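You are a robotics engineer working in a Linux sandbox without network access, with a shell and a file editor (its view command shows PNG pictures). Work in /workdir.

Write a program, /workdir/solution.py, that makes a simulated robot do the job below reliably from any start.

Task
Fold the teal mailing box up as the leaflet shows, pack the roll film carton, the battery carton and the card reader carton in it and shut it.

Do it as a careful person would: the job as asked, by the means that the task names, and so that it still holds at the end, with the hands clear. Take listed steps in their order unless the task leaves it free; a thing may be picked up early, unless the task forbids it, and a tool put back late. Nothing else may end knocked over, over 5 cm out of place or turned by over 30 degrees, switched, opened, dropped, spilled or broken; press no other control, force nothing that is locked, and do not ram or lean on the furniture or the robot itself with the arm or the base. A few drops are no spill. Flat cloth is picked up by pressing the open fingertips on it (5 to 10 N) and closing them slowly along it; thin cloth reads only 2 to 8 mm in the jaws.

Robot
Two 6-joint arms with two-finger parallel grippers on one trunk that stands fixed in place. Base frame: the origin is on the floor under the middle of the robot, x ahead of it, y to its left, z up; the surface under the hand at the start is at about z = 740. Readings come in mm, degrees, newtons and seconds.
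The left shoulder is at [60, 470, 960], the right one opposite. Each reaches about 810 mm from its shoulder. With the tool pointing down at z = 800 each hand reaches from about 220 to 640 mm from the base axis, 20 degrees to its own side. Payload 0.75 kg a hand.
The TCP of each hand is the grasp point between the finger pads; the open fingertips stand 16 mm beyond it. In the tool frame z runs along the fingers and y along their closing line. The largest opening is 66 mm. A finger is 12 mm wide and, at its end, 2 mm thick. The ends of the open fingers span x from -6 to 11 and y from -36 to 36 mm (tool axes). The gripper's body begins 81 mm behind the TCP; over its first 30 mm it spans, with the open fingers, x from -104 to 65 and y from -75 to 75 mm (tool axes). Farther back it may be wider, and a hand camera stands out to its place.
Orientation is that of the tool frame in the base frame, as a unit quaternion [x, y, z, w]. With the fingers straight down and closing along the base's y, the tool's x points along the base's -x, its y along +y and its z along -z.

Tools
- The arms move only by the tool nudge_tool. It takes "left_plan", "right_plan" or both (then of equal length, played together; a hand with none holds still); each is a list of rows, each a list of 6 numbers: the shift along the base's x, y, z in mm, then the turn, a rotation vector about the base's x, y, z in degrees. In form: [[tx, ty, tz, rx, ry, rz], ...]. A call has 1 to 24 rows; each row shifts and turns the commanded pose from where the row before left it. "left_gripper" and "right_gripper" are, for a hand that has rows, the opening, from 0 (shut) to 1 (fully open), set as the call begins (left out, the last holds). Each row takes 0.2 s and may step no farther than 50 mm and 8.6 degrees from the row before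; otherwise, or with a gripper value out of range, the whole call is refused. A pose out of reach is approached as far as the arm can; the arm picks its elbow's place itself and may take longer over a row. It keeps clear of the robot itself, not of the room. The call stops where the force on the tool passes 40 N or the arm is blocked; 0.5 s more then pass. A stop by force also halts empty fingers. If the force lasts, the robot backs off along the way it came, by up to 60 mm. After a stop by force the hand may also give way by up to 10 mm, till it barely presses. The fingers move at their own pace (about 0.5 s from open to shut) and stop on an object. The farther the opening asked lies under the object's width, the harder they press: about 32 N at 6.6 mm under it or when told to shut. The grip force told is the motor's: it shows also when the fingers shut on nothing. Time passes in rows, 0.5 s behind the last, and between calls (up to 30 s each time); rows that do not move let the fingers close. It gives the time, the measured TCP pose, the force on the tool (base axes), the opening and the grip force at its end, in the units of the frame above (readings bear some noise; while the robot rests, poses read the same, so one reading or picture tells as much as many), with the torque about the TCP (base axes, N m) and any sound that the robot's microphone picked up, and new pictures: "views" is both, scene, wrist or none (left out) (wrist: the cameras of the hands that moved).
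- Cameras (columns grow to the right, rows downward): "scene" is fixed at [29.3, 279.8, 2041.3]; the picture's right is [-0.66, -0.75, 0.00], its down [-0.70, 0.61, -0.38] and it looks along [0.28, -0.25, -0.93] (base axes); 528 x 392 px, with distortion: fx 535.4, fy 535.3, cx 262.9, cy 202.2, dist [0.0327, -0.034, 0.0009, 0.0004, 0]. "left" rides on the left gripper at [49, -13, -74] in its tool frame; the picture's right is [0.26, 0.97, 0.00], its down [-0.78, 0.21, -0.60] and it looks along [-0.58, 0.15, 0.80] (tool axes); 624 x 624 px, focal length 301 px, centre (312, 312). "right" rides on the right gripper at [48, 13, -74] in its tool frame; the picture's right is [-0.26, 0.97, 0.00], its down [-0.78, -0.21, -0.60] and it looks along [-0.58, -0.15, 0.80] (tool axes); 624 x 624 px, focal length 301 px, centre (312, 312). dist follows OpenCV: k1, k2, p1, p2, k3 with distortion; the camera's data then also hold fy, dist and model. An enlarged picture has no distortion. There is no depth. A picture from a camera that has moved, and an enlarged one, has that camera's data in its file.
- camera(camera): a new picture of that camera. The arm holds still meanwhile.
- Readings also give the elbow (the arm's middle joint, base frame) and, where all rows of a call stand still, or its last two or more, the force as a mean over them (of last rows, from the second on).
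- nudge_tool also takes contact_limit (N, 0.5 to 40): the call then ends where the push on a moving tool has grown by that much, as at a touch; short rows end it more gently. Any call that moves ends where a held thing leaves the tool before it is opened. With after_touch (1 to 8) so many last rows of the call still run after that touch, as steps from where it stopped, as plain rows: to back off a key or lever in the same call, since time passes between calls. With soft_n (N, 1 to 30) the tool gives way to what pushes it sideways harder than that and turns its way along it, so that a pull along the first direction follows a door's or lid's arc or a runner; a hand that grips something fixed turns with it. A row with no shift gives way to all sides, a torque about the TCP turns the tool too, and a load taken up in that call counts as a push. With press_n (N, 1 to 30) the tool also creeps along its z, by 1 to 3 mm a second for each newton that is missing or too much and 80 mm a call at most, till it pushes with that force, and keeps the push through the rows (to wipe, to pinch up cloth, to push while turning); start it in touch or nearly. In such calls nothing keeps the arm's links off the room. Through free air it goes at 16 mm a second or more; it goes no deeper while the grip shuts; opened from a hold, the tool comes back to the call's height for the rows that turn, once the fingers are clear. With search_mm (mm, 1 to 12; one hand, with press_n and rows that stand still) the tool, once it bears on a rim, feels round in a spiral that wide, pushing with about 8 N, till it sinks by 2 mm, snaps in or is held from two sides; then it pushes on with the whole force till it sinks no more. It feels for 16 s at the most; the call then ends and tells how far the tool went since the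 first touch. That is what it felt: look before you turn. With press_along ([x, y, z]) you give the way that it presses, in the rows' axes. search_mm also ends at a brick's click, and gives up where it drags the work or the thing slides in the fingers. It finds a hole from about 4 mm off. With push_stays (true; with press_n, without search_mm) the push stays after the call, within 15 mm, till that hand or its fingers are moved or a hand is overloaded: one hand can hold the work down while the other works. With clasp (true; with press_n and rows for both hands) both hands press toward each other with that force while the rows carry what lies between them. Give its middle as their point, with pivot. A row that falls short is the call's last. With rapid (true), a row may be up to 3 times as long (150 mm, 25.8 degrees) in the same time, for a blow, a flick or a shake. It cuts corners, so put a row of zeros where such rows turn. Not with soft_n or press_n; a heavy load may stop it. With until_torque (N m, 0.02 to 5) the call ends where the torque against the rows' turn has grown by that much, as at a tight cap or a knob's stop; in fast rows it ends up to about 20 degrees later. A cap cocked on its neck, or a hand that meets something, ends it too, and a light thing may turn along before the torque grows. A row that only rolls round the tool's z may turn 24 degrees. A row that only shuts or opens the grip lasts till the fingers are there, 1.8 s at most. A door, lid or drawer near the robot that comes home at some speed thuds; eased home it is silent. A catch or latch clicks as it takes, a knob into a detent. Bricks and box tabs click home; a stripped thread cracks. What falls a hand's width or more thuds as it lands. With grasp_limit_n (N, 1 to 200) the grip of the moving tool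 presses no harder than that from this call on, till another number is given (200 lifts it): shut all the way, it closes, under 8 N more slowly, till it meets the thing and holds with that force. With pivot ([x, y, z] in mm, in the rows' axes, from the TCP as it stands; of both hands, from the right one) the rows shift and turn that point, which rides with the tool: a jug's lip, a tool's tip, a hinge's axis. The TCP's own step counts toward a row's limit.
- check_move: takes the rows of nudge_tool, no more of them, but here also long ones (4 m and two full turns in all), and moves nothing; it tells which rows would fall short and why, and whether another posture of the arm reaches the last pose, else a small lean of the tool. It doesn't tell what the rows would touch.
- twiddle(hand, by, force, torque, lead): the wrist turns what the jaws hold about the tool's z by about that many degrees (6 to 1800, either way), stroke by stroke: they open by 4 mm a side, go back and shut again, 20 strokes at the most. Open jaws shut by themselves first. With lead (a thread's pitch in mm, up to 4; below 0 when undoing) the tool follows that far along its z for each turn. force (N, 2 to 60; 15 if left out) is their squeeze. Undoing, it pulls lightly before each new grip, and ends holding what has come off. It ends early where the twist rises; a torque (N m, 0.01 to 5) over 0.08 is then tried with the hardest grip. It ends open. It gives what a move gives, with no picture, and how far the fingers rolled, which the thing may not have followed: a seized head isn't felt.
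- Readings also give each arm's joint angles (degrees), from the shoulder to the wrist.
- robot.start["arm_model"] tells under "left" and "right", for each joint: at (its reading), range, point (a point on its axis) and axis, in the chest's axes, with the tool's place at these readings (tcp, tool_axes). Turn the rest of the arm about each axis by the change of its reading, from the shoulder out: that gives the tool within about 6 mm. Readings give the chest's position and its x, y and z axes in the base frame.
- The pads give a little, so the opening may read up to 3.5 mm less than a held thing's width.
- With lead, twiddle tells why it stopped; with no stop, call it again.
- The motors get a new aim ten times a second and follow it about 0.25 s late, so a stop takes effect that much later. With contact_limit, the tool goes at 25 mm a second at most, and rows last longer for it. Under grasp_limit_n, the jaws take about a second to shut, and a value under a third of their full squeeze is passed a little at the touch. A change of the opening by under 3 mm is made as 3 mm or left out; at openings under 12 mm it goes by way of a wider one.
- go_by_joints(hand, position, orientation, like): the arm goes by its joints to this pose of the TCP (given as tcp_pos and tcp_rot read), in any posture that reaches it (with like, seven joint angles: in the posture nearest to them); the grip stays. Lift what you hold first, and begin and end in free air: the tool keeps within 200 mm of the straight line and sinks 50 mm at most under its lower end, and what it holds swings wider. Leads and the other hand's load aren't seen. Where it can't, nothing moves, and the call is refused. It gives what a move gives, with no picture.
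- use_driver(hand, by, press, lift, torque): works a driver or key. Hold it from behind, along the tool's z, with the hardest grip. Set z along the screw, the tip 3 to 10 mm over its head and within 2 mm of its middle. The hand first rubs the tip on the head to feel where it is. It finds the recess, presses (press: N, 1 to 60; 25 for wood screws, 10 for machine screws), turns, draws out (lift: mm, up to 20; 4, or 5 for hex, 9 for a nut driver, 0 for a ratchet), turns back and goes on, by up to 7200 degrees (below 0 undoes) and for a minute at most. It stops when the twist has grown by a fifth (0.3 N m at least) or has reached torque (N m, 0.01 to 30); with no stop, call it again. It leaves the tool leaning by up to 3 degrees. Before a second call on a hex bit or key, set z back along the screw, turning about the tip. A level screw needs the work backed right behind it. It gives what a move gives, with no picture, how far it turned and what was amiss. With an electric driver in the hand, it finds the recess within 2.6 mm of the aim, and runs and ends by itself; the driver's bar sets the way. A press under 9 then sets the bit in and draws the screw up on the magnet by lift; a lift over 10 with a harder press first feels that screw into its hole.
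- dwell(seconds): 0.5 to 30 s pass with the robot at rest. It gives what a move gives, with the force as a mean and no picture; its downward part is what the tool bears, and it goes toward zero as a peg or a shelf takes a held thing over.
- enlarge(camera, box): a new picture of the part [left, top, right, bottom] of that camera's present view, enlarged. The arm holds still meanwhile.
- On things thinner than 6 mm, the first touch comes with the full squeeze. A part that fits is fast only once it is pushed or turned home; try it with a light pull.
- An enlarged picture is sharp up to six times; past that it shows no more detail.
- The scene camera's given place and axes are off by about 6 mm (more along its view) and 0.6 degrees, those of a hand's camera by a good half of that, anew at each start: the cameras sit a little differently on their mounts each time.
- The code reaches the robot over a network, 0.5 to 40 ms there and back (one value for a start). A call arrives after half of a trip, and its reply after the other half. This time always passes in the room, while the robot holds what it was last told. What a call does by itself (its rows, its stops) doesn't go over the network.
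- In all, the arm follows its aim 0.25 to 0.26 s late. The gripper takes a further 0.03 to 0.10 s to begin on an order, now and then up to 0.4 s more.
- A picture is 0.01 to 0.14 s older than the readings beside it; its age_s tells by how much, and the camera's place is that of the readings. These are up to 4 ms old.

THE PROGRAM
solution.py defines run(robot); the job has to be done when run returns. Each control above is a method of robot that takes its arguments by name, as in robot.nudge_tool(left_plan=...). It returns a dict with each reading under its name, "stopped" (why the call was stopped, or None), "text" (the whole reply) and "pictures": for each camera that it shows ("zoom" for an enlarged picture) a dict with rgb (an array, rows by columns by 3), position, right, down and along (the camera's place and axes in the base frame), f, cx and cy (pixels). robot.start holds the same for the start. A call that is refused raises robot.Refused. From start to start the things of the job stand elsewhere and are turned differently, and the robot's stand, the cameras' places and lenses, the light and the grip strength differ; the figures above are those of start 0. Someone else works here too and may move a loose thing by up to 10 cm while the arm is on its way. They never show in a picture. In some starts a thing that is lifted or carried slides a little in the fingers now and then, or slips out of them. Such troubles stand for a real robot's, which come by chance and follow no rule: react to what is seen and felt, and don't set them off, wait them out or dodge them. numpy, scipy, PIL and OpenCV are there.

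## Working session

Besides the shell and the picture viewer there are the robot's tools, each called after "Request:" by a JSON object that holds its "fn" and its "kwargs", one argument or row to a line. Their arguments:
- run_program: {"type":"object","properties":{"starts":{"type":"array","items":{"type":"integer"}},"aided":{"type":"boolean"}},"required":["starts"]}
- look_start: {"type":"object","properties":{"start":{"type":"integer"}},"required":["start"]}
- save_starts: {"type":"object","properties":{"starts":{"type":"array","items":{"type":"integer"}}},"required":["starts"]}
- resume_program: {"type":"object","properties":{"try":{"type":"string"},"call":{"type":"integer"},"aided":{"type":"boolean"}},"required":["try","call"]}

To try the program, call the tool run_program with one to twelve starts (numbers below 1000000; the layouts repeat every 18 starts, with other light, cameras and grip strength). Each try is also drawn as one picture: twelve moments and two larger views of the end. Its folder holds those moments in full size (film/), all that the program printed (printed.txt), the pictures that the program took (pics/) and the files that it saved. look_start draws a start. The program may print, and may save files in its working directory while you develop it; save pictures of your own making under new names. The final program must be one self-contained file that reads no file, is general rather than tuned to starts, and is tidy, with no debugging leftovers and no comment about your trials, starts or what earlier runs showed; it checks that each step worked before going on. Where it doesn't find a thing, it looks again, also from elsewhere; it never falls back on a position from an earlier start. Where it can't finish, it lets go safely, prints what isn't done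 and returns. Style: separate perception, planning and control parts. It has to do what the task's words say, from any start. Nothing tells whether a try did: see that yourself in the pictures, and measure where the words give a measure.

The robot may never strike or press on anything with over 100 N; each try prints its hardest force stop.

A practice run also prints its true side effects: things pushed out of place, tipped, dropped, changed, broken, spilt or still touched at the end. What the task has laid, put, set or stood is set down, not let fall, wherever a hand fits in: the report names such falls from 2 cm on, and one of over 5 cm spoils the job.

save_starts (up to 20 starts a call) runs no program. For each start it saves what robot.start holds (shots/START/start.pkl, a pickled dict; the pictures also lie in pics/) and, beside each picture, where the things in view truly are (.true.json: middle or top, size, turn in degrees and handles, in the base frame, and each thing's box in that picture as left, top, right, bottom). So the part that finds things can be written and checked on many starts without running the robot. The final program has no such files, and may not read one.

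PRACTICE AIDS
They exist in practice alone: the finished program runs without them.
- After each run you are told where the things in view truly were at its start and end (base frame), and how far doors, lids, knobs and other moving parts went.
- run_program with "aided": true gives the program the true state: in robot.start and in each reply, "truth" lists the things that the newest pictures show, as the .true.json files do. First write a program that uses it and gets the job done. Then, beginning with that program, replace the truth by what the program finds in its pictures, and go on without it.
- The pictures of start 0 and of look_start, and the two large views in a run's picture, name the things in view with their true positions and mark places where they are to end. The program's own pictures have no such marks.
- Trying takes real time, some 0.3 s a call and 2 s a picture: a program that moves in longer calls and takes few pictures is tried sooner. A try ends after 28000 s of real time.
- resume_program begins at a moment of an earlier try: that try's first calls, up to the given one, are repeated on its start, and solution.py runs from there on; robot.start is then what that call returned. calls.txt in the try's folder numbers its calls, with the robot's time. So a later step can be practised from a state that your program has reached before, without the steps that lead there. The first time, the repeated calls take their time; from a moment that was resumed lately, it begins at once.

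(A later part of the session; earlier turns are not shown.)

```bash
cd /workdir && cat dev/h_plan.py
```

```text
def facing(z, x):
    """Tool axes with the fingers along z and the tool's x as near to x as may be."""
    z = unit(z)
    y = unit(np.cross(z, x))
    return np.stack([np.cross(y, z), y, z], 1)


def leaning(heading, lean, roll=0.0):
    """Tool axes: fingers down but tipped by `lean` toward the compass direction `heading`, the camera on the
    side they come from, then rolled about the fingers."""
    return turn(EZ * heading) @ turn(EY * -lean) @ np.diag([-1.0, 1, -1]) @ turn(EZ * roll)


def placed(point, axes, tool_point=(3, 0, 16)):
    """The tool pose with these axes that puts a point of the tool (the tip of the shut fingers) at a place."""
    return pose(np.asarray(point, float) - axes @ tool_point, axes)


READY = vec(30, 10, 100, 0, 60, 0)


def posture(arm, tool):
    """Joint angles for a tool pose with the wrist bent the usual way; None if there are none."""
    q = arm.kin.solve(tool, READY)
    if q is not None and q[4] < 0:
        q = np.r_[q[:3], wrap(q[3] + 180), -q[4], wrap(q[5] + 180)]
    if q is not None:
        q[3:] = wrap(q[3:])
    return q if arm.kin.margin(q) > 4 else None


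def bearing(arm, point):
    return np.degrees(np.arctan2(*(np.asarray(point)[1::-1] - arm.kin.shoulder[1::-1])))


def parked(arm):
    point = vec(300, -480 * arm.kin.sign, 980)
    return posture(arm, placed(point, leaning(bearing(arm, point), 0)))


def finger_section(opening, back):
    """Points on the fingers' surface at this distance behind their end, in the tool's frame."""
    low, high = -2 - 0.38 * min(back, 71), 8.5 + 0.176 * back + max(0, min(back, 66) - 54) * 0.57
    faces = 0.1 * back, 1.5 + min(0.435 * back, 15.5 + 0.176 * back)
    return np.array([(x, side * (opening / 2 + y), 16 - back)
                     for y in faces for x in np.linspace(low, high, 3) for side in (-1, 1)])


@lru_cache
def finger_points(opening):
    return np.concatenate([finger_section(opening, back) for back in (0, 4, 9, 14, 20, 27, 35, 44, 54, 66, 78)])


def block(xs, ys, zs, spacing=20):
    axes = [np.linspace(a, b, int(abs(b - a) / spacing) + 2) for a, b in (xs, ys, zs)]
    return np.stack(np.meshgrid(*axes), -1).reshape(-1, 3)


BODY = np.concatenate([block((-22, 20), (-76, 76), (-74, -100)), block((-110, -40), (-26, 26), (-90, -140)),
                       block((20, 63), (-25, 25), (-71, -90)), block((-25, 25), (-30, 30), (-110, -220))])


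def hand_points(tool, opening):
    return apply(tool, np.concatenate([finger_points(opening), BODY]))


def survey_postures(arm, box):
    """Postures from which the hand's camera sees the flat blank from many sides, one after the other."""
    middle = apply(box, (0, 50, 0))
    middle[:2] = np.clip(middle[:2], (280, -50), (400, 200))
    heading = bearing(arm, middle)
    postures = []
    for swing, lean, roll, height in ((0, 5, 0, 140), (-60, 30, 10, 105), (-60, 35, 80, 100), (0, 40, 130, 100),
                                      (60, 35, 50, 95), (50, 30, -50, 115), (0, 45, -120, 95), (0, 20, -70, 95)):
        axes = leaning(heading + swing, lean, roll + swing)
        sight = axes @ nominal_mount(arm.hand)[:3, 2]
        tip = middle + height * EZ - np.r_[unit(sight[:2]) * min(90, -height * np.hypot(*sight[:2]) / sight[2]), 0]
        for back in range(0, 200, 10):
            tool = placed(tip - back * vec(cosd(heading), sind(heading), 0), axes)
            tool[0, 3] -= max(0.0, hand_points(tool, 66)[:, 0].max() - 470)
            q = posture(arm, tool)
            if q is not None and 35 < q[2] < 150 and abs(q[3]) < 95 and 18 < q[4] < 115:
                postures.append(q)
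                break
    return postures


def crease_frame(angles, name):
    """A frame on a crease, in the box's frame: x along the crease's axis, y the way the panel points at an
    angle of zero, z the way it folds."""
    parent, point, axis, _ = PANELS[name]
    return panel_poses(angles)[parent] @ pose(point, np.stack([axis, np.cross(EZ, axis), EZ], 1))


def on_arc(frame, angle, radius, along=0.0, lift=0.0):
    """The point at this radius on a panel folded by this angle, `lift` off its middle plane toward its inside."""
    return apply(frame, (along, radius * cosd(angle) - lift * sind(angle), radius * sind(angle) + lift * cosd(angle)))


def lowest_tip(axes, opening=0.0, side=1):
    """The point of a finger's end that touches a level surface first."""
    slope = axes[2, 0]
    return vec(3.25 if abs(slope) < 0.03 else -2 if slope > 0 else 8.5, side * opening / 2, 16)


class Room:
    """What a hand has to keep clear of."""

    PLATE = vec(178, 0, 845)
    FAR, FAR_SLOPE = 490.0, 0.5
    RIGHT, RIGHT_HEIGHT = -60.0, 42.0

    def __init__(self, box, angles):
        self.table = box[2, 3]
        self.cards = {name: (inverse(box @ m), np.r_[PANELS[name][3].min(0), 0], np.r_[PANELS[name][3].max(0), CARD])
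                      for name, m in panel_poses(angles).items()}
        self.lying = {name for name, m in panel_poses(angles).items() if m[2, 2] > 0.99}

    def to_card(self, points, but=()):
        nearest = np.inf
        for name, (back, low, high) in self.cards.items():
            if name not in but:
                p = apply(back, points)
                nearest = min(nearest, np.linalg.norm(np.maximum(np.maximum(low - p, p - high), 0), axis=1).min())
        return nearest

    def clearance(self, tools, opening, working=True):
        """The least distance (mm) of a hand at these poses. Working fingers may touch the table and the card."""
        fingers, body = (np.concatenate([apply(tool, part) for tool in tools]) for part in (finger_points(opening), BODY))
        x, y, z = np.concatenate([fingers, body]).T
        free = body if working else np.concatenate([fingers, body])
        height = z - self.table
        return min(np.maximum(x - self.PLATE[0], z - self.PLATE[2]).min(),
                   np.maximum(self.FAR + self.FAR_SLOPE * height - x, self.RIGHT - y).min(),
                   np.maximum(y - self.RIGHT, height - self.RIGHT_HEIGHT).min() if not working else np.inf,
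                   free[:, 2].min() - self.table, self.to_card(free) - 4)


def slack(arm, tools):
    """How many degrees the arm keeps from its joints' ends, from a stretched elbow and from a straight wrist."""
    q, least = posture(arm, tools[0]), np.inf
    for tool in tools:
        q = None if q is None else arm.kin.solve(tool, q)
        if q is None:
            return -99.0
        least = min(least, arm.kin.margin(q) - 3, q[2] - 27, q[4] - 10, 110 - abs(q[3]))
    return least


def swept(tools, opening):
    return cKDTree(np.concatenate([hand_points(tool, opening) for tool in tools]))


def gap(first, second):
    """The least distance between the spaces that two hands sweep."""
    small, large = sorted((first, second), key=lambda tree: tree.n)
    return min(large.query(small.data, distance_upper_bound=40)[0].min(), 40.0)


class Stroke:
    """A way for one hand to do something: an opening (mm) and named runs of marks in the box's frame.
    `cost` tells how much less it is liked than others. `touches` names the standing panels that the fingers
    may come near, and `shared` the runs for which the other hand's work is planned, if not all."""

    def __init__(self, opening, cost=0.0, touches=PANELS, shared=(), **runs):
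        self.opening, self.cost, self.touches, self.shared, self.runs = opening, cost, touches, shared, runs

    def marks(self, box, *names):
        return [mark.seen_from(box) for name in names or self.runs for mark in self.runs[name]]

    def seen_from(self, frame):
        return Stroke(self.opening, self.cost, self.touches, self.shared,
                      **{name: self.marks(frame, name) for name in self.runs})

    def tools(self, box, *names):
        kept = []
        for mark in self.marks(box, *names):
            if all(np.abs(mark.tool - tool).max() > 10 or np.abs(mark.tool - tool)[:3, :3].max() > 0.15 for tool in kept):
                kept.append(mark.tool)
        return kept


ENOUGH = 16.0


def rated(arm, strokes, box, room):
    """Those of the strokes that can be done, each with the least of its margins and the space it sweeps."""
    found = []
    for stroke in strokes:
        tools = stroke.tools(box)
        margin = min(slack(arm, tools), ENOUGH)
        if margin > 0:
            descent = np.concatenate([apply(tools[0], finger_points(stroke.opening)) + z * EZ for z in range(0, 41, 8)])
            margin = min(margin, room.clearance(tools, stroke.opening), 3 * (room.to_card(descent) - 3))
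        if margin > 0 and stroke.touches is not PANELS:
            fingers = np.concatenate([apply(tool, finger_points(stroke.opening)) for tool in tools])
            margin = min(margin, 2 * (room.to_card(fingers, room.lying.union(stroke.touches)) - 4))
        if margin > 0:
            found.append((margin, stroke, swept(stroke.tools(box, *stroke.shared), stroke.opening)))
    return found


def best_pair(first, second):
    """Of two hands' rated strokes, the two that go together best, and their worth."""
    def worth(a, b, apart=np.inf):
        margin = min(a[0], b[0], apart - 12)
        return margin - a[1].cost - b[1].cost if margin > 0 else -np.inf

    best = -np.inf, None, None
    for a, b in sorted(product(first, second), key=lambda pair: -worth(*pair)):
        if worth(a, b) <= best[0]:
            break
        best = max(best, (worth(a, b, gap(a[2], b[2])), a[1], b[1]), key=lambda choice: choice[0])
    return best


def best_team(work, *helps):
    """The rated stroke of one hand that goes best with each of several jobs of the other hand.
    Gives its worth, the stroke and the other hand's strokes."""
    best = -np.inf,
    for choice in sorted(work, key=lambda choice: choice[1].cost - choice[0]):
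        if choice[0] - choice[1].cost <= best[0]:
            break
        pairs = [best_pair([choice], job) for job in helps]
        best = max(best, (min(pair[0] for pair in pairs), choice[1], *(pair[2] for pair in pairs)), key=lambda team: team[0])
    return best


def route(arm, goal, opening, room, other):
    """A clear path in free air from where the arm is aimed to a tool pose, which it comes down on."""
    end = posture(arm, goal)
    if end is None:
        raise Trouble(f"the {arm.hand} hand can't reach {goal[:3, 3].round()}")
    width, best = max(opening, round(arm.opening)), (-np.inf, None)
    for back, height in product((0, 50, 110, 200), (50, 100, 150, 220, 290)):
        over = []
        for tool in (arm.aimed_tool, goal):
            rise = pose((0, 0, max(room.table + height - apply(tool, (3, 0, 16))[2], 0))) @ tool
            over.append([rise, pose(back * unit(vec(0, -arm.kin.sign, 0))) @ rise])
        try:
            up = arm.line([Mark(tool) for tool in over[0]], (arm.aim, NO_PUSH))
            down = arm.line([Mark(tool) for tool in over[1]], (end, NO_PUSH))[::-1]
        except Trouble:
            continue
        across = arm.swing(down[0][0], up[-1][0])
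        tools = [arm.kin.forward(q) for q in np.linspace(up[-1][0], down[0][0], 2 * len(across) + 1)]
        margin = min(room.clearance(tools, width, working=False) - 4, gap(swept(tools, width), swept([other.tool], round(other.opening))) - 8,
                     min(q[4] for q, _ in up + down) - 6, 12)
        if margin > best[0]:
            best = margin, up + across + down[1:] + [(end, NO_PUSH)]
        if margin >= 12:
            break
    if best[0] < -2:
        raise Trouble(f"the {arm.hand} hand finds no clear way")
    return [step for step, before in zip(best[1], [None] + best[1])
            if before is None or np.abs(step[0] - before[0]).max() > 1e-3]


def holds(arm, box, spots, force, height=CARD):
    """Strokes that press the shut fingers on the card at one of these spots."""
    for rank, spot in enumerate(spots):
        for axes, lean in natural_axes(arm, box, (*spot, 0), (0, 10, 20, 28, 36, 44, 52), swings=(0, 25, 50)):
            over, on = (placed((*spot, z), axes, lowest_tip(axes)) for z in (height + 12, height))
            yield Stroke(0, 1.5 * rank + lean / 20, (), press=[Mark(over), Mark(on, speed=40), Mark(on, -force * EZ)])


def drags(arm, stages, angles, force=9):
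    """Strokes, in the base frame, that press a fingertip on the card and slide it through these poses."""
    box = stages[0]
    own = -arm.kin.sign * np.sign(box[1, 1])
    spots = [(0, 100), (0, 160), (0, 45)] if own > 0 else [(0, -45), (0, -100)]
    for stroke in holds(arm, box, spots, force):
        last = stroke.runs["press"][-1]
        way = [(stage @ last.tool)[:3, 3] for stage in stages]
        pull = 0.8 * force * unit(way[-1] - way[0] + 1e-6)
        yield Stroke(0, stroke.cost, (), press=stroke.marks(box),
                     slide=[Mark(stage @ last.tool, last.push + pull) for stage in stages])


def normal_at(frame, angle):
    return frame[:3, :3] @ (0, -sind(angle), cosd(angle))


def radial_at(frame, angle):
    return frame[:3, :3] @ (0, cosd(angle), sind(angle))


class Scoop:
    """Open jaws across a crease, with the inner face of the outer finger behind the panel's free edge."""

    def __init__(self, frame, length, along, lean, side, opening, tilt=11):
        self.frame, self.length, self.along, self.opening = frame, length, along, opening
        self.axes = frame[:3, :3] @ turn(EX * -tilt) @ turn(EY * lean) @ np.diag([-side, side, -1.0])
        self.tip = lowest_tip(self.axes, opening, side)

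    def at(self, angle, radius, lift=-CARD / 2):
        return placed(on_arc(self.frame, angle, radius, self.along, lift), self.axes, self.tip)

    def bearing_on(self, angle, squeeze):
        """On the edge of the panel at this angle, pushing toward the crease and against the crease's spring."""
        return Mark(self.at(angle, self.length), 220 / self.length * normal_at(self.frame, angle)
                    - squeeze * radial_at(self.frame, angle))

    def runs(self):
        """`scoop` lifts the edge by friction. If it slides off, it leaves a gap that the finger gets into the
        next time; `back` leads there."""
        inward = -self.frame[:3, 1]
        beside, against = self.at(0, self.length + 5, -2.5), self.at(0, self.length, -2.5)
        top = 22 + 750 / self.length
        return dict(scoop=[Mark(self.at(0, self.length + 7, 12)), Mark(beside, speed=50)] + [Mark(beside, -12 * EZ)] * 2
                    + [Mark(against, -14 * EZ + force * inward) for force in (8, 18, 18)]
                    + [Mark(against, -3 * EZ + 13 * inward)]
                    + [self.bearing_on(top * s, 12 - 2 * s) for s in (0.1, 0.25, 0.42, 0.6, 0.8, 1)],
                    back=[Mark(self.at(top, self.length + 18), speed=100)])


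def scoop_choices(frame, length, places, opening=56):
    for (rank, along), lean, side in product(enumerate(places), (0, 12, -12, 25, -25), (1, -1)):
        yield Scoop(frame, length, along, lean, side, opening), 1.5 * rank + (abs(lean) < 5)


def scoops(angles, name, length, places, deepest, opening=56):
    """Strokes that fold a panel up from the table, press its crease and let it come back."""
    for scoop, cost in scoop_choices(crease_frame(angles, name), length, places, opening):
        grip = length - 10
        yield Stroke(scoop.opening, cost, **scoop.runs(),
                     fold=[scoop.bearing_on(a, 7) for a in (48, 60)]
                     + [Mark(scoop.at(a, grip)) for a in np.arange(72, deepest + 1, 11)],
                     ease=[Mark(scoop.at(a, grip)) for a in np.arange(deepest - 18, 35, -18)])


def on_inner_wall(front, top, inner, radius, along=0.0):
    """A point on the outer face of the inner wall with the three creases at these angles, the way into
    that face, and the way along it toward its end."""
    m = panel_poses(dict(front=front, top=top, inner=inner))["inner"]
    return apply(m, (along, PANELS["inner"][1][1] - radius, 0)), m[:3, 2], -m[:3, 1]


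def inner_scoops(angles):
    """Strokes that buckle the inner wall up by its end and begin the crease between it and the front wall."""
    for scoop, cost in scoop_choices(crease_frame(angles, "front"), 111.7, (0, -15, 15)):
        def at(front, top, inner):
            point, into, outward = on_inner_wall(front, top, inner, 52.1, -scoop.along)
            return Mark(placed(point, scoop.axes, scoop.tip), 4 * into - 8 * outward, 80)

        yield Stroke(scoop.opening, cost, **scoop.runs(), fold=[at(5, 38, 17), at(0, 60, 17), at(0, 80, 17), at(0, 105, 17)],
                     ease=[Mark(placed((-scoop.along, y, z), scoop.axes, scoop.tip)) for y, z in ((-135, 58), (-178, 62))])


def inner_creasings(angles):
    """Strokes that crease the inner wall alone. The flank of the shut fingers bears on its raised end and swings
    it up while pushing hard toward the front wall, which keeps the strip between the two flat."""
    hinge = vec(0, PANELS["top"][1][1], CARD / 2)
    resting = on_inner_wall(angles["front"], angles["top"], angles["inner"], 52.1)[0]
    for lean, flip, last_tilt in product((0, 12, -12, 24, -24), (1, -1), (15, 8, 0)):
        def at(end, force=NO_PUSH, tilt=0.0):
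            axes = turn(EX * -tilt) @ turn(EY * lean) @ facing(-EZ, flip * EX)
            return Mark(touching(axes, end, EY, 14), force, 50)

        def bearing_on(top, inner, force):
            end, into, _ = on_inner_wall(0, top, inner, 52.1)
            return at(end, force * unit(hinge - end) + min(6, top / 3) * into, last_tilt * inner / 90)

        start = np.maximum(resting, (0, -np.inf, 19))
        yield Stroke(0, abs(lean) / 24 + (15 - last_tilt) / 4,
                     press=[at(start - 12 * EY), at(start), at(start, 8 * unit(hinge - start)), bearing_on(12, 8, 16)],
                     fold=[bearing_on(15, inner, force) for inner, force in
                           ((12, 25), (22, 25), (35, 22), (48, 18), (60, 15), (72, 13), (84, 12))],
                     ease=[at(on_inner_wall(0, 15, 84, 52.1)[0], tilt=last_tilt), at(on_inner_wall(0, 5, 30, 62)[0] + 12 * EZ)])


def rolls(angles, along):
    """Strokes in which one finger stands the front wall up and tips the inner wall over the ears (`tip`), and later
    rolls it down while the other finger comes down outside the front wall, till the two pinch the walls together."""
    edge = on_inner_wall(angles["front"], angles["top"], angles["inner"], 55)[0]
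    side = np.sign(along)
    for lean, tilt in product((0, 12, -12, 24, -24), (15, 24)):
        def at(y, z, push=(0, 0), opening=64):
            axes = turn(EX * (4 + (tilt - 4) * opening / 64)) @ turn(EY * lean * opening / 64) @ np.diag([-side, side, -1.0])
            return Mark(placed((along, y, z), axes, lowest_tip(axes, max(opening, 9), side)), (0, *push), 70, opening)

        first = np.degrees(np.arctan2(edge[2] - 10, -71.5 - edge[1]))
        arc = [at(-71.5 - radius * cosd(a), 1.5 + radius * sind(a), (4 * sind(a), 4 * cosd(a)))
               for a, radius in zip(np.linspace(first + 10, 119, 7), (88, 84, 82, 81, 80, 79, 78))]
        yield Stroke(64, abs(lean) / 12 + (tilt > 20), shared=["tip"],
                     tip=[at(edge[1] - 12, max(edge[2] - 10, 64 * sind(tilt) + 8)), *arc, at(-32, 65, (0, -5))],
                     roll=[at(-25, 57, (1, -6)), at(-24, 44, (0, -7)), at(-29, 31, (-2, -6), 54), at(-36, 22, (-2, -4), 42),
                           at(-47, 20, opening=29)],
                     pinch=[at(-63, 20, opening=0)] * 3,
                     ease=[at(-48, 20, opening=40), at(-42, 45, opening=50), at(-40, 80, opening=50)])


def strip_presses(force=10):
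    """Strokes that press on the strip on top of the double front wall, the fingers' ends across it."""
    for along, lean, yaw, flip in product((-66, 66, -55, 55), (10, 20, 30, 40), (0, 25, -25), (1, -1)):
        axes = turn(EZ * yaw) @ turn(EY * lean * np.sign(along)) @ facing(-EZ, flip * EY)
        over, on = (placed((along, -68, z), axes) for z in (74, 60))
        yield Stroke(0, lean / 20 + abs(yaw) / 25 + (abs(along) > 60),
                     press=[Mark(over), Mark(on, speed=40), Mark(on, -force * EZ)])


def touching(axes, point, normal, depth):
    """The tool pose in which the shut fingers, `depth` mm behind their end, push on a point along a normal."""
    section = finger_section(0, depth)
    middle = section.mean(0)
    return placed(point - normal * ((section - middle) @ axes.T @ normal).max(), axes, middle)


def natural_axes(arm, box, point, leans, rolls=(90, -90, 0, 180), swings=(0, 25)):
    """Tool axes, in the box's frame, that suit an arm at a point of the box, each with its lean."""
    for swing, lean, roll in product(swings, leans, rolls):
        if lean or not swing:
            yield box[:3, :3].T @ leaning(bearing(arm, apply(box, point)) + swing * arm.kin.sign, lean, roll), lean


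def ear_pushes(arm, box, angles, name, deepest=145):
    """Strokes that swing an ear round its crease, far enough to stay, and let it come back. They push low and
    far out on the ear, since a push elsewhere tips the side wall instead."""
    frame = crease_frame(angles, name)
    upward = np.sign(PANELS[name][3][0, 0] * PANELS[name][2][0])
    for axes, lean in natural_axes(arm, box, on_arc(frame, 0, 0, 110 * upward), (10, 20, 30, 40), range(0, 360, 45),
                                   (-25, 0, 25, 50, 75)):
        def at(angle, lift=-CARD / 2):
            normal = unit(normal_at(frame, angle) * (1, 1, 0))
            point = on_arc(frame, angle, np.interp(angle, (30, 90), (55, 44)), 109 * upward)
            return Mark(touching(axes, point + lift * normal, normal, 6), speed=80)

        upper = apply(inverse(frame) @ at(0).tool, finger_section(0, 34))
        lever, overhang = upper[:, 1].min(), upper[:, 2].max()
        if lever > 38 and overhang < 30:
            yield Stroke(0, max(52 - lever, 0) / 2 + max(overhang - 15, 0) / 2,
                         fold=[at(0, -overhang - 13)] + [at(a) for a in np.linspace(0, deepest, 11)],
                         ease=[at(a) for a in range(deepest - 25, 35, -22)])


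def side_pushes(arm, box, angles, name, deepest=102, places=(0,)):
    """Strokes that push a side wall upright by its upper edge and let it come back."""
    frame = crease_frame(angles, name)
    inward = -frame[:3, 1]
    for rank, place in enumerate(places):
        for axes, lean in natural_axes(arm, box, on_arc(frame, 90, 53), (0, 10, 20, 30, 40), range(0, 360, 45), (0, 25, 50)):
            def at(angle, lift=-CARD / 2):
                return Mark(touching(axes, on_arc(frame, angle, 53) + lift * inward + place * EY, inward, 22), speed=80)

            overhang = max(0.0, -axes[:, 2] @ inward)
            yield Stroke(0, 2 * rank + lean / 10 + 30 * overhang,
                         fold=[at(angles[name], -14), at(angles[name]), at(80), at(deepest)], ease=[at(60)])


def ear_presses(angles, name):
    """Strokes that pinch an ear and press it down on the base, which stands its side wall upright."""
    side = PANELS[name][0]
    x, y = np.sign(PANELS[name][3][0])

    def spot(angle):
        return apply(panel_poses({**angles, side: angle})[name], (x * 120, y * 116, CARD / 2))

    across = unit(panel_poses({**angles, side: 85})[name][:3, 2] * (1, 1, 0))
    across *= np.sign(across[1])
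    for lean, tilt, flip in product((0, 14, -14, 28, -28), (0, 10), (1, -1)):
        along = np.cross(across, EZ)
        axes = turn(along * -tilt) @ turn(across * lean) @ np.stack([-flip * along, flip * across, -EZ], 1)
        start = spot(angles[side])
        yield Stroke(26, abs(lean) / 14 + tilt / 5,
                     grip=[Mark(placed(start + 28 * EZ, axes)), Mark(placed(start, axes), speed=80)]
                     + [Mark(placed(start, axes), opening=0)] * 3,
                     press=[Mark(placed(spot(a), axes), -force * EZ, 60) for a, force in ((82, 6), (93, 11), (93, 11))],
                     ease=[Mark(placed(spot(86), axes), speed=60), Mark(placed(spot(86), axes), opening=26)])
```

```bash
cd /workdir && cat dev/j_work.py dev/z_dev.py dev/x.py
```

```text
class Work(Job):
    def room(self):
        return Room(self.box, self.angles)

    def other(self, hand):
        return HANDS[1 - HANDS.index(hand)]

    def reach(self, hand, stroke, *runs):
        """Brings a hand through free air to where a stroke begins."""
        self.travel(hand, stroke.marks(self.box, *runs)[0].tool, stroke.opening)

    def travel(self, hand, tool, opening):
        arm = self.arms[hand]
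        if arm.adrift:
            self.rig.jump(hand, arm.aim)
        self.rig.play({hand: route(arm, tool, opening, self.room(), self.arms[self.other(hand)])}, {hand: opening})

    def perform(self, hand, stroke, *runs, rest=0):
        for opening, marks in groupby(stroke.marks(self.box, *runs), lambda mark: mark.opening):
            self.rig.play({hand: self.arms[hand].line(marks)}, None if opening is None else {hand: opening}, rest)

    def rise(self, *hands, by=70):
        paths = {}
        for hand in hands:
            arm = self.arms[hand]
            here = arm.aimed_tool.copy()
            here[:2, 3] = arm.tool[:2, 3]
            paths[hand] = arm.line([Mark(here), Mark(pose(by * EZ) @ here)])
        self.rig.play(paths)

    def park(self, hand):
        arm = self.arms[hand]
        self.travel(hand, arm.kin.forward(parked(arm)), 0)

    def drag(self, goal):
        """Slides the card over the table under the fingertips of both hands."""
        for _ in range(3):
            shift = inverse(self.box) @ goal
            if np.linalg.norm(shift[:2, 3]) < 6 and abs(yaw_of(shift)) < 3:
                return
            steps = int((np.linalg.norm(shift[:2, 3]) + 2.5 * abs(yaw_of(shift))) / 15) + 1
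            stages = [blend(self.box, goal, s) for s in np.linspace(0, 1, steps + 1)]
            choices = {hand: rated(arm, drags(arm, stages, self.angles), np.eye(4), self.room())
                       for hand, arm in self.arms.items()}
            worth, *strokes = best_pair(*choices.values())
            if worth == -np.inf:
                raise Trouble("the hands can't slide the card")
            strokes = dict(zip(HANDS, strokes))
            for hand, stroke in strokes.items():
                stroke = stroke.seen_from(inverse(self.box))
                self.reach(hand, stroke)
                self.perform(hand, stroke, "press")
            paths = {hand: self.arms[hand].line(stroke.marks(np.eye(4), "slide")) for hand, stroke in strokes.items()}
            self.rig.play(paths, rest=1)
            for _ in range(3):
                lags = {hand: (arm.aimed_tool - arm.tool)[:3, 3] * (1, 1, 0) for hand, arm in self.arms.items()}
                log('lags',lags)
                if max(map(np.linalg.norm, lags.values())) < 3:
                    break
                self.rig.play({hand: [(arm.aim, arm.push + 0.7 * lags[hand])] for hand, arm in self.arms.items()}, rest=1)
            self.box = goal
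            self.rise(*HANDS)
            self.look(slack=(10, 4), reaches=(40, 20, 10, 5, 4))

    def team(self, work, *helps):
        """The working hand, its stroke, and the other hand's stroke for each of its jobs. Each argument gives
        the strokes that an arm has to choose from."""
        best, room = (-np.inf,), self.room()
        for hand, arm in self.arms.items():
            helper = self.arms[self.other(hand)]
            choices = rated(arm, work(arm), self.box, room)
            if choices:
                worth, *strokes = best_team(choices, *(rated(helper, job(helper), self.box, room) for job in helps))
                best = max(best, (worth, hand, *strokes), key=lambda choice: choice[0])
        if best[0] == -np.inf:
            raise Trouble("no way for the hands to share the work")
        log('team', best[1], round(best[0], 1))
        return best[1:]

    def beside(self, hand, strokes, busy=Stroke(0), *runs):
        """The best of these strokes for one hand while the other stays where it is or goes on with its stroke."""
        other = self.arms[self.other(hand)]
        tools = [other.tool] + [mark.tool for mark in busy.marks(self.box, *runs)]
        staying = ENOUGH, Stroke(0), swept(tools, round(other.opening))
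        stroke = best_pair([staying], rated(self.arms[hand], strokes, self.box, self.room()))[2]
        if stroke is None:
            raise Trouble(f"no room for the {hand} hand")
        return stroke

    def lean_on(self, hand, force, rest=2, **options):
        """The hand stays where it is aimed and pushes with this force, given in the box's frame."""
        arm = self.arms[hand]
        self.rig.play({hand: arm.line([Mark(arm.aimed_tool, self.box[:3, :3] @ force)])}, rest=rest, **options)

    def holding(self, spots, force=26):
        return lambda arm: holds(arm, self.box, spots, force)

    def hold(self, hand, stroke):
        self.reach(hand, stroke)
        self.perform(hand, stroke)
        tip(self, hand, tag='hold')

    def get_under(self, hand, stroke):
        arm = self.arms[hand]
        self.reach(hand, stroke)
        free = arm.opening
        for attempt in range(4):
            self.perform(hand, stroke, "scoop", rest=1)
            tip(self, hand, tag='scoop')
            if attempt and arm.opening > free + 0.6:
                return
            self.perform(hand, stroke, "back")
        raise Trouble("the finger doesn't get under the card")

    def fold_side(self, name):
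        spots = [(0, -45), (0, 45), (40 if name == "sideL" else -40, -45)]
        hand, stroke, holding = self.team(lambda arm: scoops(self.angles, name, 53.3, (0, -25, 25, -45, 45), 150), self.holding(spots))
        self.hold(self.other(hand), holding)
        self.get_under(hand, stroke)
        self.perform(hand, stroke, "fold", rest=1)
        tip(self, hand, tag='fold')
        self.perform(hand, stroke, "ease")
        self.angles[name] = 68
        self.rise(*HANDS)
        self.look(**{name: 15})

    def push_over(self, name, pushes, spots, rests_at):
        hand, stroke, holding = self.team(lambda arm: pushes(arm, self.box, self.angles, name), self.holding(spots, 20))
        self.hold(self.other(hand), holding)
        self.reach(hand, stroke)
        tip(self, hand, tag='start')
        self.perform(hand, stroke, "fold", rest=1)
        tip(self, hand, tag='fold')
        self.perform(hand, stroke, "ease")
        self.angles[name] = rests_at
        self.rise(*HANDS)
        log(tstr())

    def fold_ear(self, name):
        end = -1 if name[3] == "F" else 1
        self.push_over(name, ear_pushes, [(0, -end * 45), (0, -end * 100), (0, end * 100), (0, end * 150)], 72)

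    def stand_side(self, name):
        self.push_over(name, side_pushes, [(0, 100), (0, -100), (0, 160), (0, -150)], 68)

    def lift_inner(self):
        hand, stroke, holding = self.team(lambda arm: inner_scoops(self.angles), self.holding([(0, 20), (0, 40), (-30, 45), (30, 45)]))
        self.hold(self.other(hand), holding)
        self.reach(hand, stroke)
        self.perform(hand, stroke, "scoop")
        tip(self, hand, tag='scoop')
        stepwise(self, hand, stroke, "fold")
        self.perform(hand, stroke, "ease")
        self.angles.update(top=45, inner=5)
        self.rise(*HANDS)
        log(tstr())

    def roll_front(self):
        spots = [(0, 30), (-15, 40), (0, 50)]
        hand, stroke, holding, *presses = self.team(
            lambda arm: rolls(self.angles, 32 * np.sign(self.box[0, 0])), self.holding(spots),
            *(lambda arm, name=name: ear_presses(self.angles, name) for name in ("earBL", "earBR")))
        helper = self.other(hand)
        self.hold(helper, holding)
        self.reach(hand, stroke)
        self.perform(hand, stroke, "tip"); tip(self,hand,tag='tipped')
        self.angles.update(front=88, top=25, inner=65, earFL=110, earFR=110)
        self.rise(helper, by=30)
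        for press, side in zip(presses, "LR"):
            self.reach(helper, press)
            self.perform(helper, press, "grip", "press")
            tip(self, helper, tag='press')
            self.perform(helper, press, "ease")
            self.angles.update({"side" + side: 88, "earF" + side: 90})
            self.rise(helper, by=30)
        self.hold(helper, self.beside(helper, self.holding(spots + [(0, 100)])(self.arms[helper]), stroke, "roll", "pinch"))
        stepwise(self, hand, stroke, "roll")
        self.perform(hand, stroke, "pinch"); tip(self,hand,tag='pinched')
        self.angles.update(front=90, top=50, inner=115)
        self.rise(helper, by=30)
        self.hand,self.stroke=hand,stroke; checkpoint(self,'pinched')
        self.seat(hand, stroke)

    def seat(self, hand, stroke):
        helper = self.other(hand)
        press = self.beside(helper, strip_presses())
        self.lean_on(hand, -4 * EZ, rest=4, openings={hand: 0}, grasp_limit_n=14); tip(self,hand,tag='limited')
        self.hold(helper, press)
        for force in (17, 24, 31):
            self.lean_on(helper, -force * EZ); tip(self,helper,tag='press'); log(self.arms[hand].opening)
        for force, squeeze in ((8, 10), (16, 10), (25, 10), (15, 7)):
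            self.lean_on(hand, -force * EZ, rest=3, openings={hand: 0}, grasp_limit_n=squeeze); tip(self,hand,tag='seat')
        self.lean_on(hand, NO_PUSH, openings={hand: 20}, grasp_limit_n=200)
        self.rise(helper, by=30)
        self.perform(hand, stroke, "ease")
        self.angles.update(top=90, inner=90)
        self.rise(*HANDS)
import pickle,time,base64,os
np.set_printoptions(precision=1,suppress=True,linewidth=220)
LOG=open('log.txt','w'); CALLS=[]; RIG=[None]
def log(*a): print(*a,file=LOG,flush=True)
def truth(): return {t['name'].replace('teal mailing box','').strip():t for t in RIG[0].reply.get('truth',[])}
SHORT={'left side':'sideL','right side':'sideR','left front ear':'earFL','right front ear':'earFR','left back ear':'earBL','right back ear':'earBR','front wall':'front','wall top':'top','inner wall':'inner','back wall':'back','lid':'lid','lid flap':'flap','left lid wing':'wingL','right lid wing':'wingR'}
def tstr():
    T=truth()
    return ('TRUE '+str(T['']['centre'])+str(T['']['yaw'])+'/'+str(T['']['tilt'])+' '+' '.join(f"{SHORT[n]}={t['now']:.0f}" for n,t in sorted(T.items()) if n in SHORT and abs(t['now'])>1.5 and (not ONLY or SHORT[n] in ONLY))) if '' in T else ''
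def ncall(): return len(CALLS)+BASE[0]
BASE=[0]; ONLY=[]
def show(fit,name):
    _,b,a=fit.state()
    log(f'#{ncall()} fit {name} share {fit.share():.2f} n {fit.matched.sum()} box',b[:3,3],round(yaw_of(b),1),' '.join(f'{k}={v:.0f}' for k,v in a.items() if abs(v)>2),tstr())
    os.makedirs('fits',exist_ok=True); cv2.imwrite(f'fits/{ncall():03d}_{name}.jpg',draw_fit(fit))
    pickle.dump((fit.start,fit.prior,CALLS[-1][2].get('pictures')),open(f'fits/{ncall():03d}_{name}.pkl','wb'))
_call=Rig.call
def call(self,name,**kw):
    r=_call(self,name,**kw); RIG[0]=self
    CALLS.append((name,kw,{k:(v if k!='pictures' else {c:{a:(b if a!='rgb' else cv2.imencode('.png',b)[1]) for a,b in p.items()} for c,p in v.items()}) for k,v in r.items()},{h:(a.sent,a.wanted,a.heading) for h,a in self.arms.items()}))
    known=('t:','left_','right_','chest','left joints','right joints')
    if name in('nudge_tool','go_by_joints','dwell'):
        for l in r['text'].split('\n'):
            if not l.startswith(known): log(f'#{ncall()} !!',l[:200])
    return r
Rig.call=call
def tip(job,h,pt=(3,0,16),tag=''):
    a=job.arms[h]; p=apply(inverse(job.box)@a.tool,pt); w=apply(inverse(job.box)@a.aimed_tool,pt)
    log(f'#{ncall()} {tag} {h} tip',p,'err',p-w,'F',a.force@job.box[:3,:3],'o',a.opening,tstr())
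def checkpoint(job,name):
    r=job.rig.robot; rep=job.rig.reply; job.rig.robot=None; job.rig.reply=None
    st={k:v for k,v in job.__dict__.items() if k not in('rig','stroke')}
    if hasattr(job,'stroke'): st['_stroke']=(job.stroke.opening,{n:[m.__dict__ for m in r] for n,r in job.stroke.runs.items()})
    st['arms']={h:{**{k:v for k,v in a.__dict__.items() if k not in('model','told')},'errors':a.model.errors} for h,a in job.arms.items()}
    scene=dict(r.start['pictures']['scene']) if not SCENE else SCENE[0]; scene=dict(scene); scene['rgb']=np.zeros(scene['rgb'].shape[:2]+(0,),'u1')
    pickle.dump((ncall(),st,scene),open(f'ck_{name}.pkl','wb')); job.rig.robot=r; job.rig.reply=rep
    log('CHECKPOINT',name,ncall())
SCENE=[]
def restore(robot,blob):
    n,st,scene=pickle.loads(base64.b64decode(blob)); BASE[0]=n; SCENE.append(scene)
    job=Work.__new__(Work); job.rig=Rig.__new__(Rig); job.rig.robot=robot; job.rig.arms={h:Arm(h) for h in HANDS}; job.rig.reply=robot.start
    robot.start.setdefault('pictures',{})['scene']=scene
    arms=st.pop('arms'); job.__dict__.update(st); job.arms=job.rig.arms
    for h,a in arms.items():
        job.arms[h].model=ArmModel(h,a.pop('errors')); job.arms[h].adrift=False; job.arms[h].__dict__.update(a)
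    RIG[0]=job.rig
    if '_stroke' in st: job.stroke=Stroke(st['_stroke'][0],**{n:[Mark(**m) for m in r] for n,r in st['_stroke'][1].items()})
    return job
def run(robot):
    t=time.time()
    try: main(restore(robot,BLOB) if 'BLOB' in globals() else Work(robot))
    except Trouble as e: log('TROUBLE',e); print('TROUBLE',e)
    finally: pickle.dump(CALLS,open('log.pkl','wb')); log('real s',round(time.time()-t))
def now(name): return [t for n,t in truth().items() if SHORT.get(n)==name][0]['now']
def station(job,x,y,yaw): return flat_pose(x,y,yaw,job.box[2,3])
def stepwise(job,hand,stroke,run,pics=(),pt=None):
    a=job.arms[hand]
    for i,m in enumerate(stroke.marks(job.box,run)):
        job.rig.play({hand:a.line([m])},None if m.opening is None else {hand:m.opening},rest=1,**({'views':'wrist'} if i in pics else {})); tip(job,hand,pt if pt is not None else (3,0,16),tag=f'{run}{i}')
def mv(job,hand,marks,rest=1,**kw):
    job.rig.play({hand:job.arms[hand].line([m.seen_from(job.box) for m in marks])},rest=rest,**kw)
def where(job,h,pt): return apply(inverse(job.box)@job.arms[h].tool,pt)
def cheat(job):
    for n,t in truth().items():
        if n in SHORT: job.angles[SHORT[n]]=t['now']
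```

```bash
cd /workdir && cat dev/m1.py dev/m2.py dev/viz.py dev/off.py tmp/pl.py tmp/l9.py tile.py; cut -c1-220 runs/038_start5/log.txt; ls runs/038_start5 runs/038_start5/film; ls shots | head -30
```

```text
def main(job):
    ONLY.extend(['front','top','inner','sideL','sideR','earFL','earFR'])
    job.roll_front()
    for h in HANDS: job.park(h)
    job.look(); checkpoint(job,'seated')
def main(job):
    name='sideL'; spots = [(0, -45), (0, 45), (40, -45)]
    hand, stroke, holding = job.team(lambda arm: scoops(job.angles, name, 53.3, (0, -25, 25, -45, 45), 150), spots, 30)
    job.hold(job.other(hand), holding); job.reach(hand,stroke)
    T=stroke.runs['scoop'][0].tool; axes=T[:3,:3]; a=job.arms[hand]
    pt=lowest_tip(axes,56,-np.sign(T[0,1])); F=crease_frame(job.angles,name); out=F[:3,1]; L=53.3
    at=lambda an,r,lift=-1.5: placed(on_arc(F,an,r,25,lift),axes,pt)
    for down,inw,n in ((5,9,3),(12,9,3),(12,14,3),(12,14,1),(12,18,3),(18,14,3),(12,6,3)):
        mv(job,hand,[Mark(at(0,L+7,10)),Mark(at(0,L+4,-2.5),speed=50),Mark(at(0,L,-2.5),-down*EZ),Mark(at(0,L,-2.5),-down*EZ-(inw+0.5*down)*out)],rest=2)
        p0=where(job,hand,pt); o0=a.opening; f0=a.force@job.box[:3,:3]
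        mv(job,hand,[Mark(at(0,L,-2.5),-2*EZ-inw*out)]+[Mark(at(x,L),-inw*out) for x in np.linspace(0,12,n+1)[1:]],rest=0)
        p1=where(job,hand,pt); t1=now(name); o1=a.opening; f1=a.force@job.box[:3,:3]
        job.rig.call('dwell',seconds=1); p2=where(job,hand,pt); t2=now(name)
        log(down,inw,n,'start',p0,o0,f0,'lift',p1,t1,o1,f1,'slip %.1f'%(p1[2]-p0[2]-L*sind(t1)),'later %.1f'%(p2[2]-p0[2]-L*sind(t2)),tstr())
        mv(job,hand,[Mark(at(6,L+12))],rest=0)
def draw_fit(fit,scale=1):
    m=cv2.resize(fit.picture.rgb[:,:,::-1],None,fx=scale,fy=scale).copy()
    if hasattr(fit,'pixels'):
      for p,ok,sh,e in zip(fit.pixels,fit.matched,fit.shown,fit.ends):
        cv2.circle(m,tuple(int(round(x*16)) for x in (p+.5)*scale-.5),20,((0,255,0) if e else (0,255,255)) if ok else ((0,0,255) if sh else (255,0,0)),-1,cv2.LINE_AA,4)
    return m
def tile(I,cols,S,fn='/workdir/tmp/t.png'):
    I=[cv2.resize(m,(S,int(m.shape[0]*S/m.shape[1])),interpolation=cv2.INTER_AREA) for m in I]
    rows=[]
    for i in range(0,len(I),cols):
        H=max(m.shape[0] for m in I[i:i+cols]); c=np.zeros((H,S*cols,3),np.uint8)
        for j,m in enumerate(I[i:i+cols]): c[:m.shape[0],j*S:(j+1)*S]=m
        rows.append(c)
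    cv2.imwrite(fn,np.vstack(rows))
def load_pic(path):
    import json
    c=json.load(open(path[:-4]+'.json')); c['rgb']=cv2.imread(path)[:,:,::-1]; return c
np.set_printoptions(precision=1,suppress=True,linewidth=220)
import glob,time,pickle,sys
exec(''.join(open(f).read() for f in sorted(glob.glob('/workdir/dev/[a-y]_*.py'))+['/workdir/dev/viz.py']))
def rundir(run): return sorted(glob.glob('/workdir/runs/'+('' if run=='last' else run)+'*'))[-1]
def loadlog(run): return pickle.load(open(rundir(run)+'/log.pkl','rb'))
def pic(p):
    p=dict(p); p['rgb']=cv2.imdecode(p['rgb'],1); return Picture(p)
def meas(r,h): return pose(r[h+'_tcp_pos'],Rotation.from_quat(r[h+'_tcp_rot']).as_matrix())
def joints(r,h):
    a=Arm(h); a.update(r); return a.readings
exec(open('/workdir/dev/off.py').read())
A={h:Arm(h) for h in HANDS}
def desc(h,s,box):
    t=s.tools(box); z=box[:3,:3].T@t[0][:3,2]; return f"{h} tip {apply(inverse(box)@t[0],(3,0,16)).round()} z {z.round(2)} x {(box[:3,:3].T@t[0][:3,0]).round(1)} q {posture(A[h],t[0]).round()} slack {slack(A[h],t):.0f} cost {s.cost:.1f}"
def team(box,an,work,*helps,hands=HANDS):
    room=Room(box,an)
    for h in hands:
        t0=time.time(); o=HANDS[1-HANDS.index(h)]
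        W=rated(A[h],work(A[h]),box,room)
        if not W: print(box[:2,3],round(yaw_of(box)),h,'none'); continue
        H=[rated(A[o],j(A[o]),box,room) for j in helps]
        if not helps:
            m,s,_=max(W,key=lambda c:c[0]-c[1].cost); w,S=m-s.cost,[s]
        else: w,*S=best_team(W,*H)
        print(box[:2,3],round(yaw_of(box)),h,len(W),[len(x) for x in H],'worth %.1f'%w,'%.1fs'%(time.time()-t0))
        if S:
            print('   ',desc(h,S[0],box),'clear %.0f'%room.clearance(S[0].tools(box),S[0].opening))
            for s in S[1:]: print('   ',desc(o,s,box),'gap %.0f'%gap(swept(S[0].tools(box),S[0].opening),swept(s.tools(box),s.opening)))
def ck(path):
    n,st,scene=pickle.load(open('/workdir/runs/'+path,'rb'))
    for h,a in st['arms'].items():
        a=dict(a); A[h].model=ArmModel(h,a.pop('errors')); A[h].__dict__.update(a)
    return st
exec(open('tmp/pl.py').read())
st=ck('037_start5/ck_pinched.pkl'); box=st['box']; room=Room(box,st['angles']); R=A['right']
print((inverse(box)@R.tool).round(2),R.opening)
H=rated(A['left'],strip_presses(),box,room); T=swept([R.tool],round(R.opening))
for m,s,t in sorted(H,key=lambda c:-gap(c[2],T))[:8]: print(round(m,1),round(gap(t,T),1),desc('left',s,box))
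import sys,cv2,numpy as np,glob,os
# usage: tile.py run cols size names...
run=sorted(glob.glob('/workdir/runs/*'))[-1] if sys.argv[1]=='last' else glob.glob('/workdir/runs/'+sys.argv[1]+'*')[0]
cols=int(sys.argv[2]); S=int(sys.argv[3]); F=[]
for n in sys.argv[4:]:
    F+=sorted(glob.glob(run+'/'+(n if '/' in n or n.endswith('g') else 'pics/'+n+'*.png')))
I=[cv2.imread(f) for f in F]
I=[cv2.resize(m,(S,int(m.shape[0]*S/m.shape[1])),interpolation=cv2.INTER_AREA) for m in I]
rows=[]
for i in range(0,len(I),cols):
    H=max(m.shape[0] for m in I[i:i+cols]); c=np.zeros((H,S*cols,3),np.uint8)
    for j,m in enumerate(I[i:i+cols]):
        c[:m.shape[0],j*S:(j+1)*S]=m; cv2.putText(c,os.path.basename(F[i+j])[:-4],(j*S+4,16),0,0.5,(0,255,255),1,cv2.LINE_AA)
    rows.append(c)
cv2.imwrite('/workdir/tmp/t.png',np.vstack(rows)); print(run,len(F))
team right 7.2
#171 hold left tip [-14.   35.5   4.1] err [-0.5  0.2  0.2] F [-0.2 -1.4 27.1] o 0.0 TRUE [307.0, 109.0, 741.0]-6.0/0 front=8 inner=38 earFL=72 sideL=68 earFR=72 sideR=69 top=14
#173 tipped right tip [ 32.  -58.9  64.3] err [-0.3  4.   7.6] F [-6.1 -9.9  8.3] o 65.2 TRUE [307.0, 109.0, 741.0]-6.0/0 front=85 inner=61 earFL=109 sideL=68 earFR=109 sideR=68 top=21
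#178 press left tip [-37.3  84.2  33. ] err [2.3 0.6 0.4] F [-4.4  4.4 12. ] o 2.0 TRUE [307.0, 108.0, 741.0]-6.0/0 front=85 inner=64 earFL=90 sideL=92 earFR=111 sideR=70 top=21
#185 press left tip [41.5 79.6 36.4] err [ 2.4 -2.   3.8] F [-0.2 -1.8 22. ] o 2.0 TRUE [306.0, 107.0, 741.0]-5.0/0 front=86 inner=67 earFL=88 earFR=90 sideR=92 top=22
#191 hold left tip [ 0.4 99.3  3.2] err [ 0.7 -0.7  0.2] F [ 0.4 -1.8 20.8] o 0.0 TRUE [307.0, 106.0, 741.0]-5.0/0 front=85 inner=71 earFL=88 earFR=88 sideR=79 top=23
#192 roll0 right tip [ 32.2 -55.5  50. ] err [-0.1  0.4  1.3] F [ -4.7 -12.3   6.2] o 64.8 TRUE [307.0, 106.0, 741.0]-5.0/0 front=91 inner=72 earFL=97 earFR=97 sideR=80 top=22
#193 roll1 right tip [ 32.7 -52.4  45.5] err [0.4 2.5 9.8] F [ -7.  -16.7  17. ] o 63.6 TRUE [307.0, 106.0, 741.0]-5.0/0 front=92 inner=78 earFL=98 earFR=98 sideR=80 top=20
#194 roll2 right tip [ 33.7 -50.8  32.9] err [1.5 4.5 8.2] F [-0.7 -5.5 10.7] o 54.4 TRUE [307.0, 106.0, 741.0]-5.0/0 front=91 inner=97 earFL=92 earFR=92 sideR=82 top=18
#195 roll3 right tip [ 34.  -53.5  30.8] err [ 1.8  3.1 12.8] F [-2.8 -9.  15.2] o 44.4 TRUE [307.0, 106.0, 741.0]-5.0/0 front=89 inner=105 earFL=90 earFR=90 sideR=83 top=21
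#196 roll4 right tip [ 33.6 -56.3  29.2] err [ 1.3  5.  11.5] F [ -5.3 -13.5   7.5] o 38.8 TRUE [307.0, 106.0, 741.0]-5.0/0 front=89 inner=108 earFL=90 earFR=90 sideR=83 top=23
#197 pinched right tip [ 32.3 -59.8  28.5] err [0.  7.7 8.8] F [-3.3 -6.5  2.3] o 32.4 TRUE [306.0, 106.0, 741.0]-5.0/0 front=89 inner=111 earFL=90 earFR=90 sideR=84 top=28
CHECKPOINT pinched 198
#199 limited right tip [ 31.9 -65.7  25.7] err [-0.4  1.8  6. ] F [ 0.1 -0.2  9.5] o 21.4 TRUE [306.0, 106.0, 742.0]-6.0/0 front=90 inner=117 earFL=90 sideL=86 earFR=90 sideR=86 top=40
#203 hold left tip [-53.8 -67.8  60.2] err [1.2 0.2 0.2] F [ 1.7 -2.3 11.4] o 0.0 TRUE [305.0, 108.0, 743.0]-6.0/1 front=90 inner=119 earFL=90 sideL=88 earFR=90 sideR=88 top=60
#204 press left tip [-53.9 -67.6  59.9] err [ 1.1  0.4 -0.1] F [ 2.  -3.7 17.5] o 0.0 TRUE [305.0, 108.0, 743.0]-6.0/1 front=90 inner=119 earFL=90 sideL=88 earFR=90 sideR=88 top=61
8.6
#205 press left tip [-53.9 -67.5  59.8] err [ 1.1  0.5 -0.2] F [ 1.2 -2.3 21.6] o 0.0 TRUE [305.0, 108.0, 743.0]-6.0/1 front=90 inner=118 earFL=90 sideL=88 earFR=90 sideR=88 top=62
8.6
#206 press left tip [-54.1 -67.5  59.7] err [ 0.9  0.5 -0.3] F [ 0.9  1.9 24.3] o 0.0 TRUE [305.0, 108.0, 743.0]-6.0/1 front=90 inner=116 earFL=90 sideL=88 earFR=90 sideR=88 top=64
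8.6
#207 seat right tip [ 31.  -69.7  19. ] err [-1.2 -2.2 -0.6] F [ 1.  -0.2 10. ] o 9.0 TRUE [305.0, 108.0, 742.0]-6.0/1 front=90 inner=106 earFL=90 sideL=88 earFR=90 sideR=88 top=74
#208 !! heard: click, click
#208 seat right tip [ 31.  -69.3  18. ] err [-1.3 -1.8 -1.7] F [ -3.2 -11.9  16.8] o 9.0 TRUE [305.0, 108.0, 742.0]-6.0/1 front=90 inner=98 earFL=90 sideL=89 earFR=90 sideR=89 top=82
#209 seat right tip [ 29.3 -70.4  11.2] err [-3.  -2.9 -8.5] F [-1.5 -3.5 17. ] o 9.6 TRUE [306.0, 108.0, 742.0]-6.0/0 front=90 inner=95 earFL=90 sideL=89 earFR=90 sideR=89 top=86
#210 seat right tip [ 28.4 -71.1   7.6] err [ -3.8  -3.6 -12. ] F [ 1.2 -0.6 -5.9] o 9.2 TRUE [306.0, 107.0, 742.0]-7.0/0 front=90 inner=94 earFL=90 sideL=89 earFR=90 sideR=89 top=86
#219 fit scene share 0.82 n 304 box [309.5 110.6 739.5] -6.3 front=90 top=90 inner=90 sideL=89 earFL=90 earBL=71 sideR=89 earFR=90 earBR=73 TRUE [306.0, 107.0, 742.0]-7.0/0 
CHECKPOINT seated 219
real s 147
runs/038_start5:
calls.txt
ck_pinched.pkl
ck_seated.pkl
film
film.png
fits
log.pkl
log.txt
pics
printed.txt
solution.py

runs/038_start5/film:
00_404s.png
01_404s.png
02_426s.png
03_426s.png
04_449s.png
05_449s.png
06_473s.png
07_473s.png
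08_499s.png
09_499s.png
10_499s.png
11_499s.png
0
1
10
11
12
13
14
15
16
17
2
3
4
5
6
7
8
9
```

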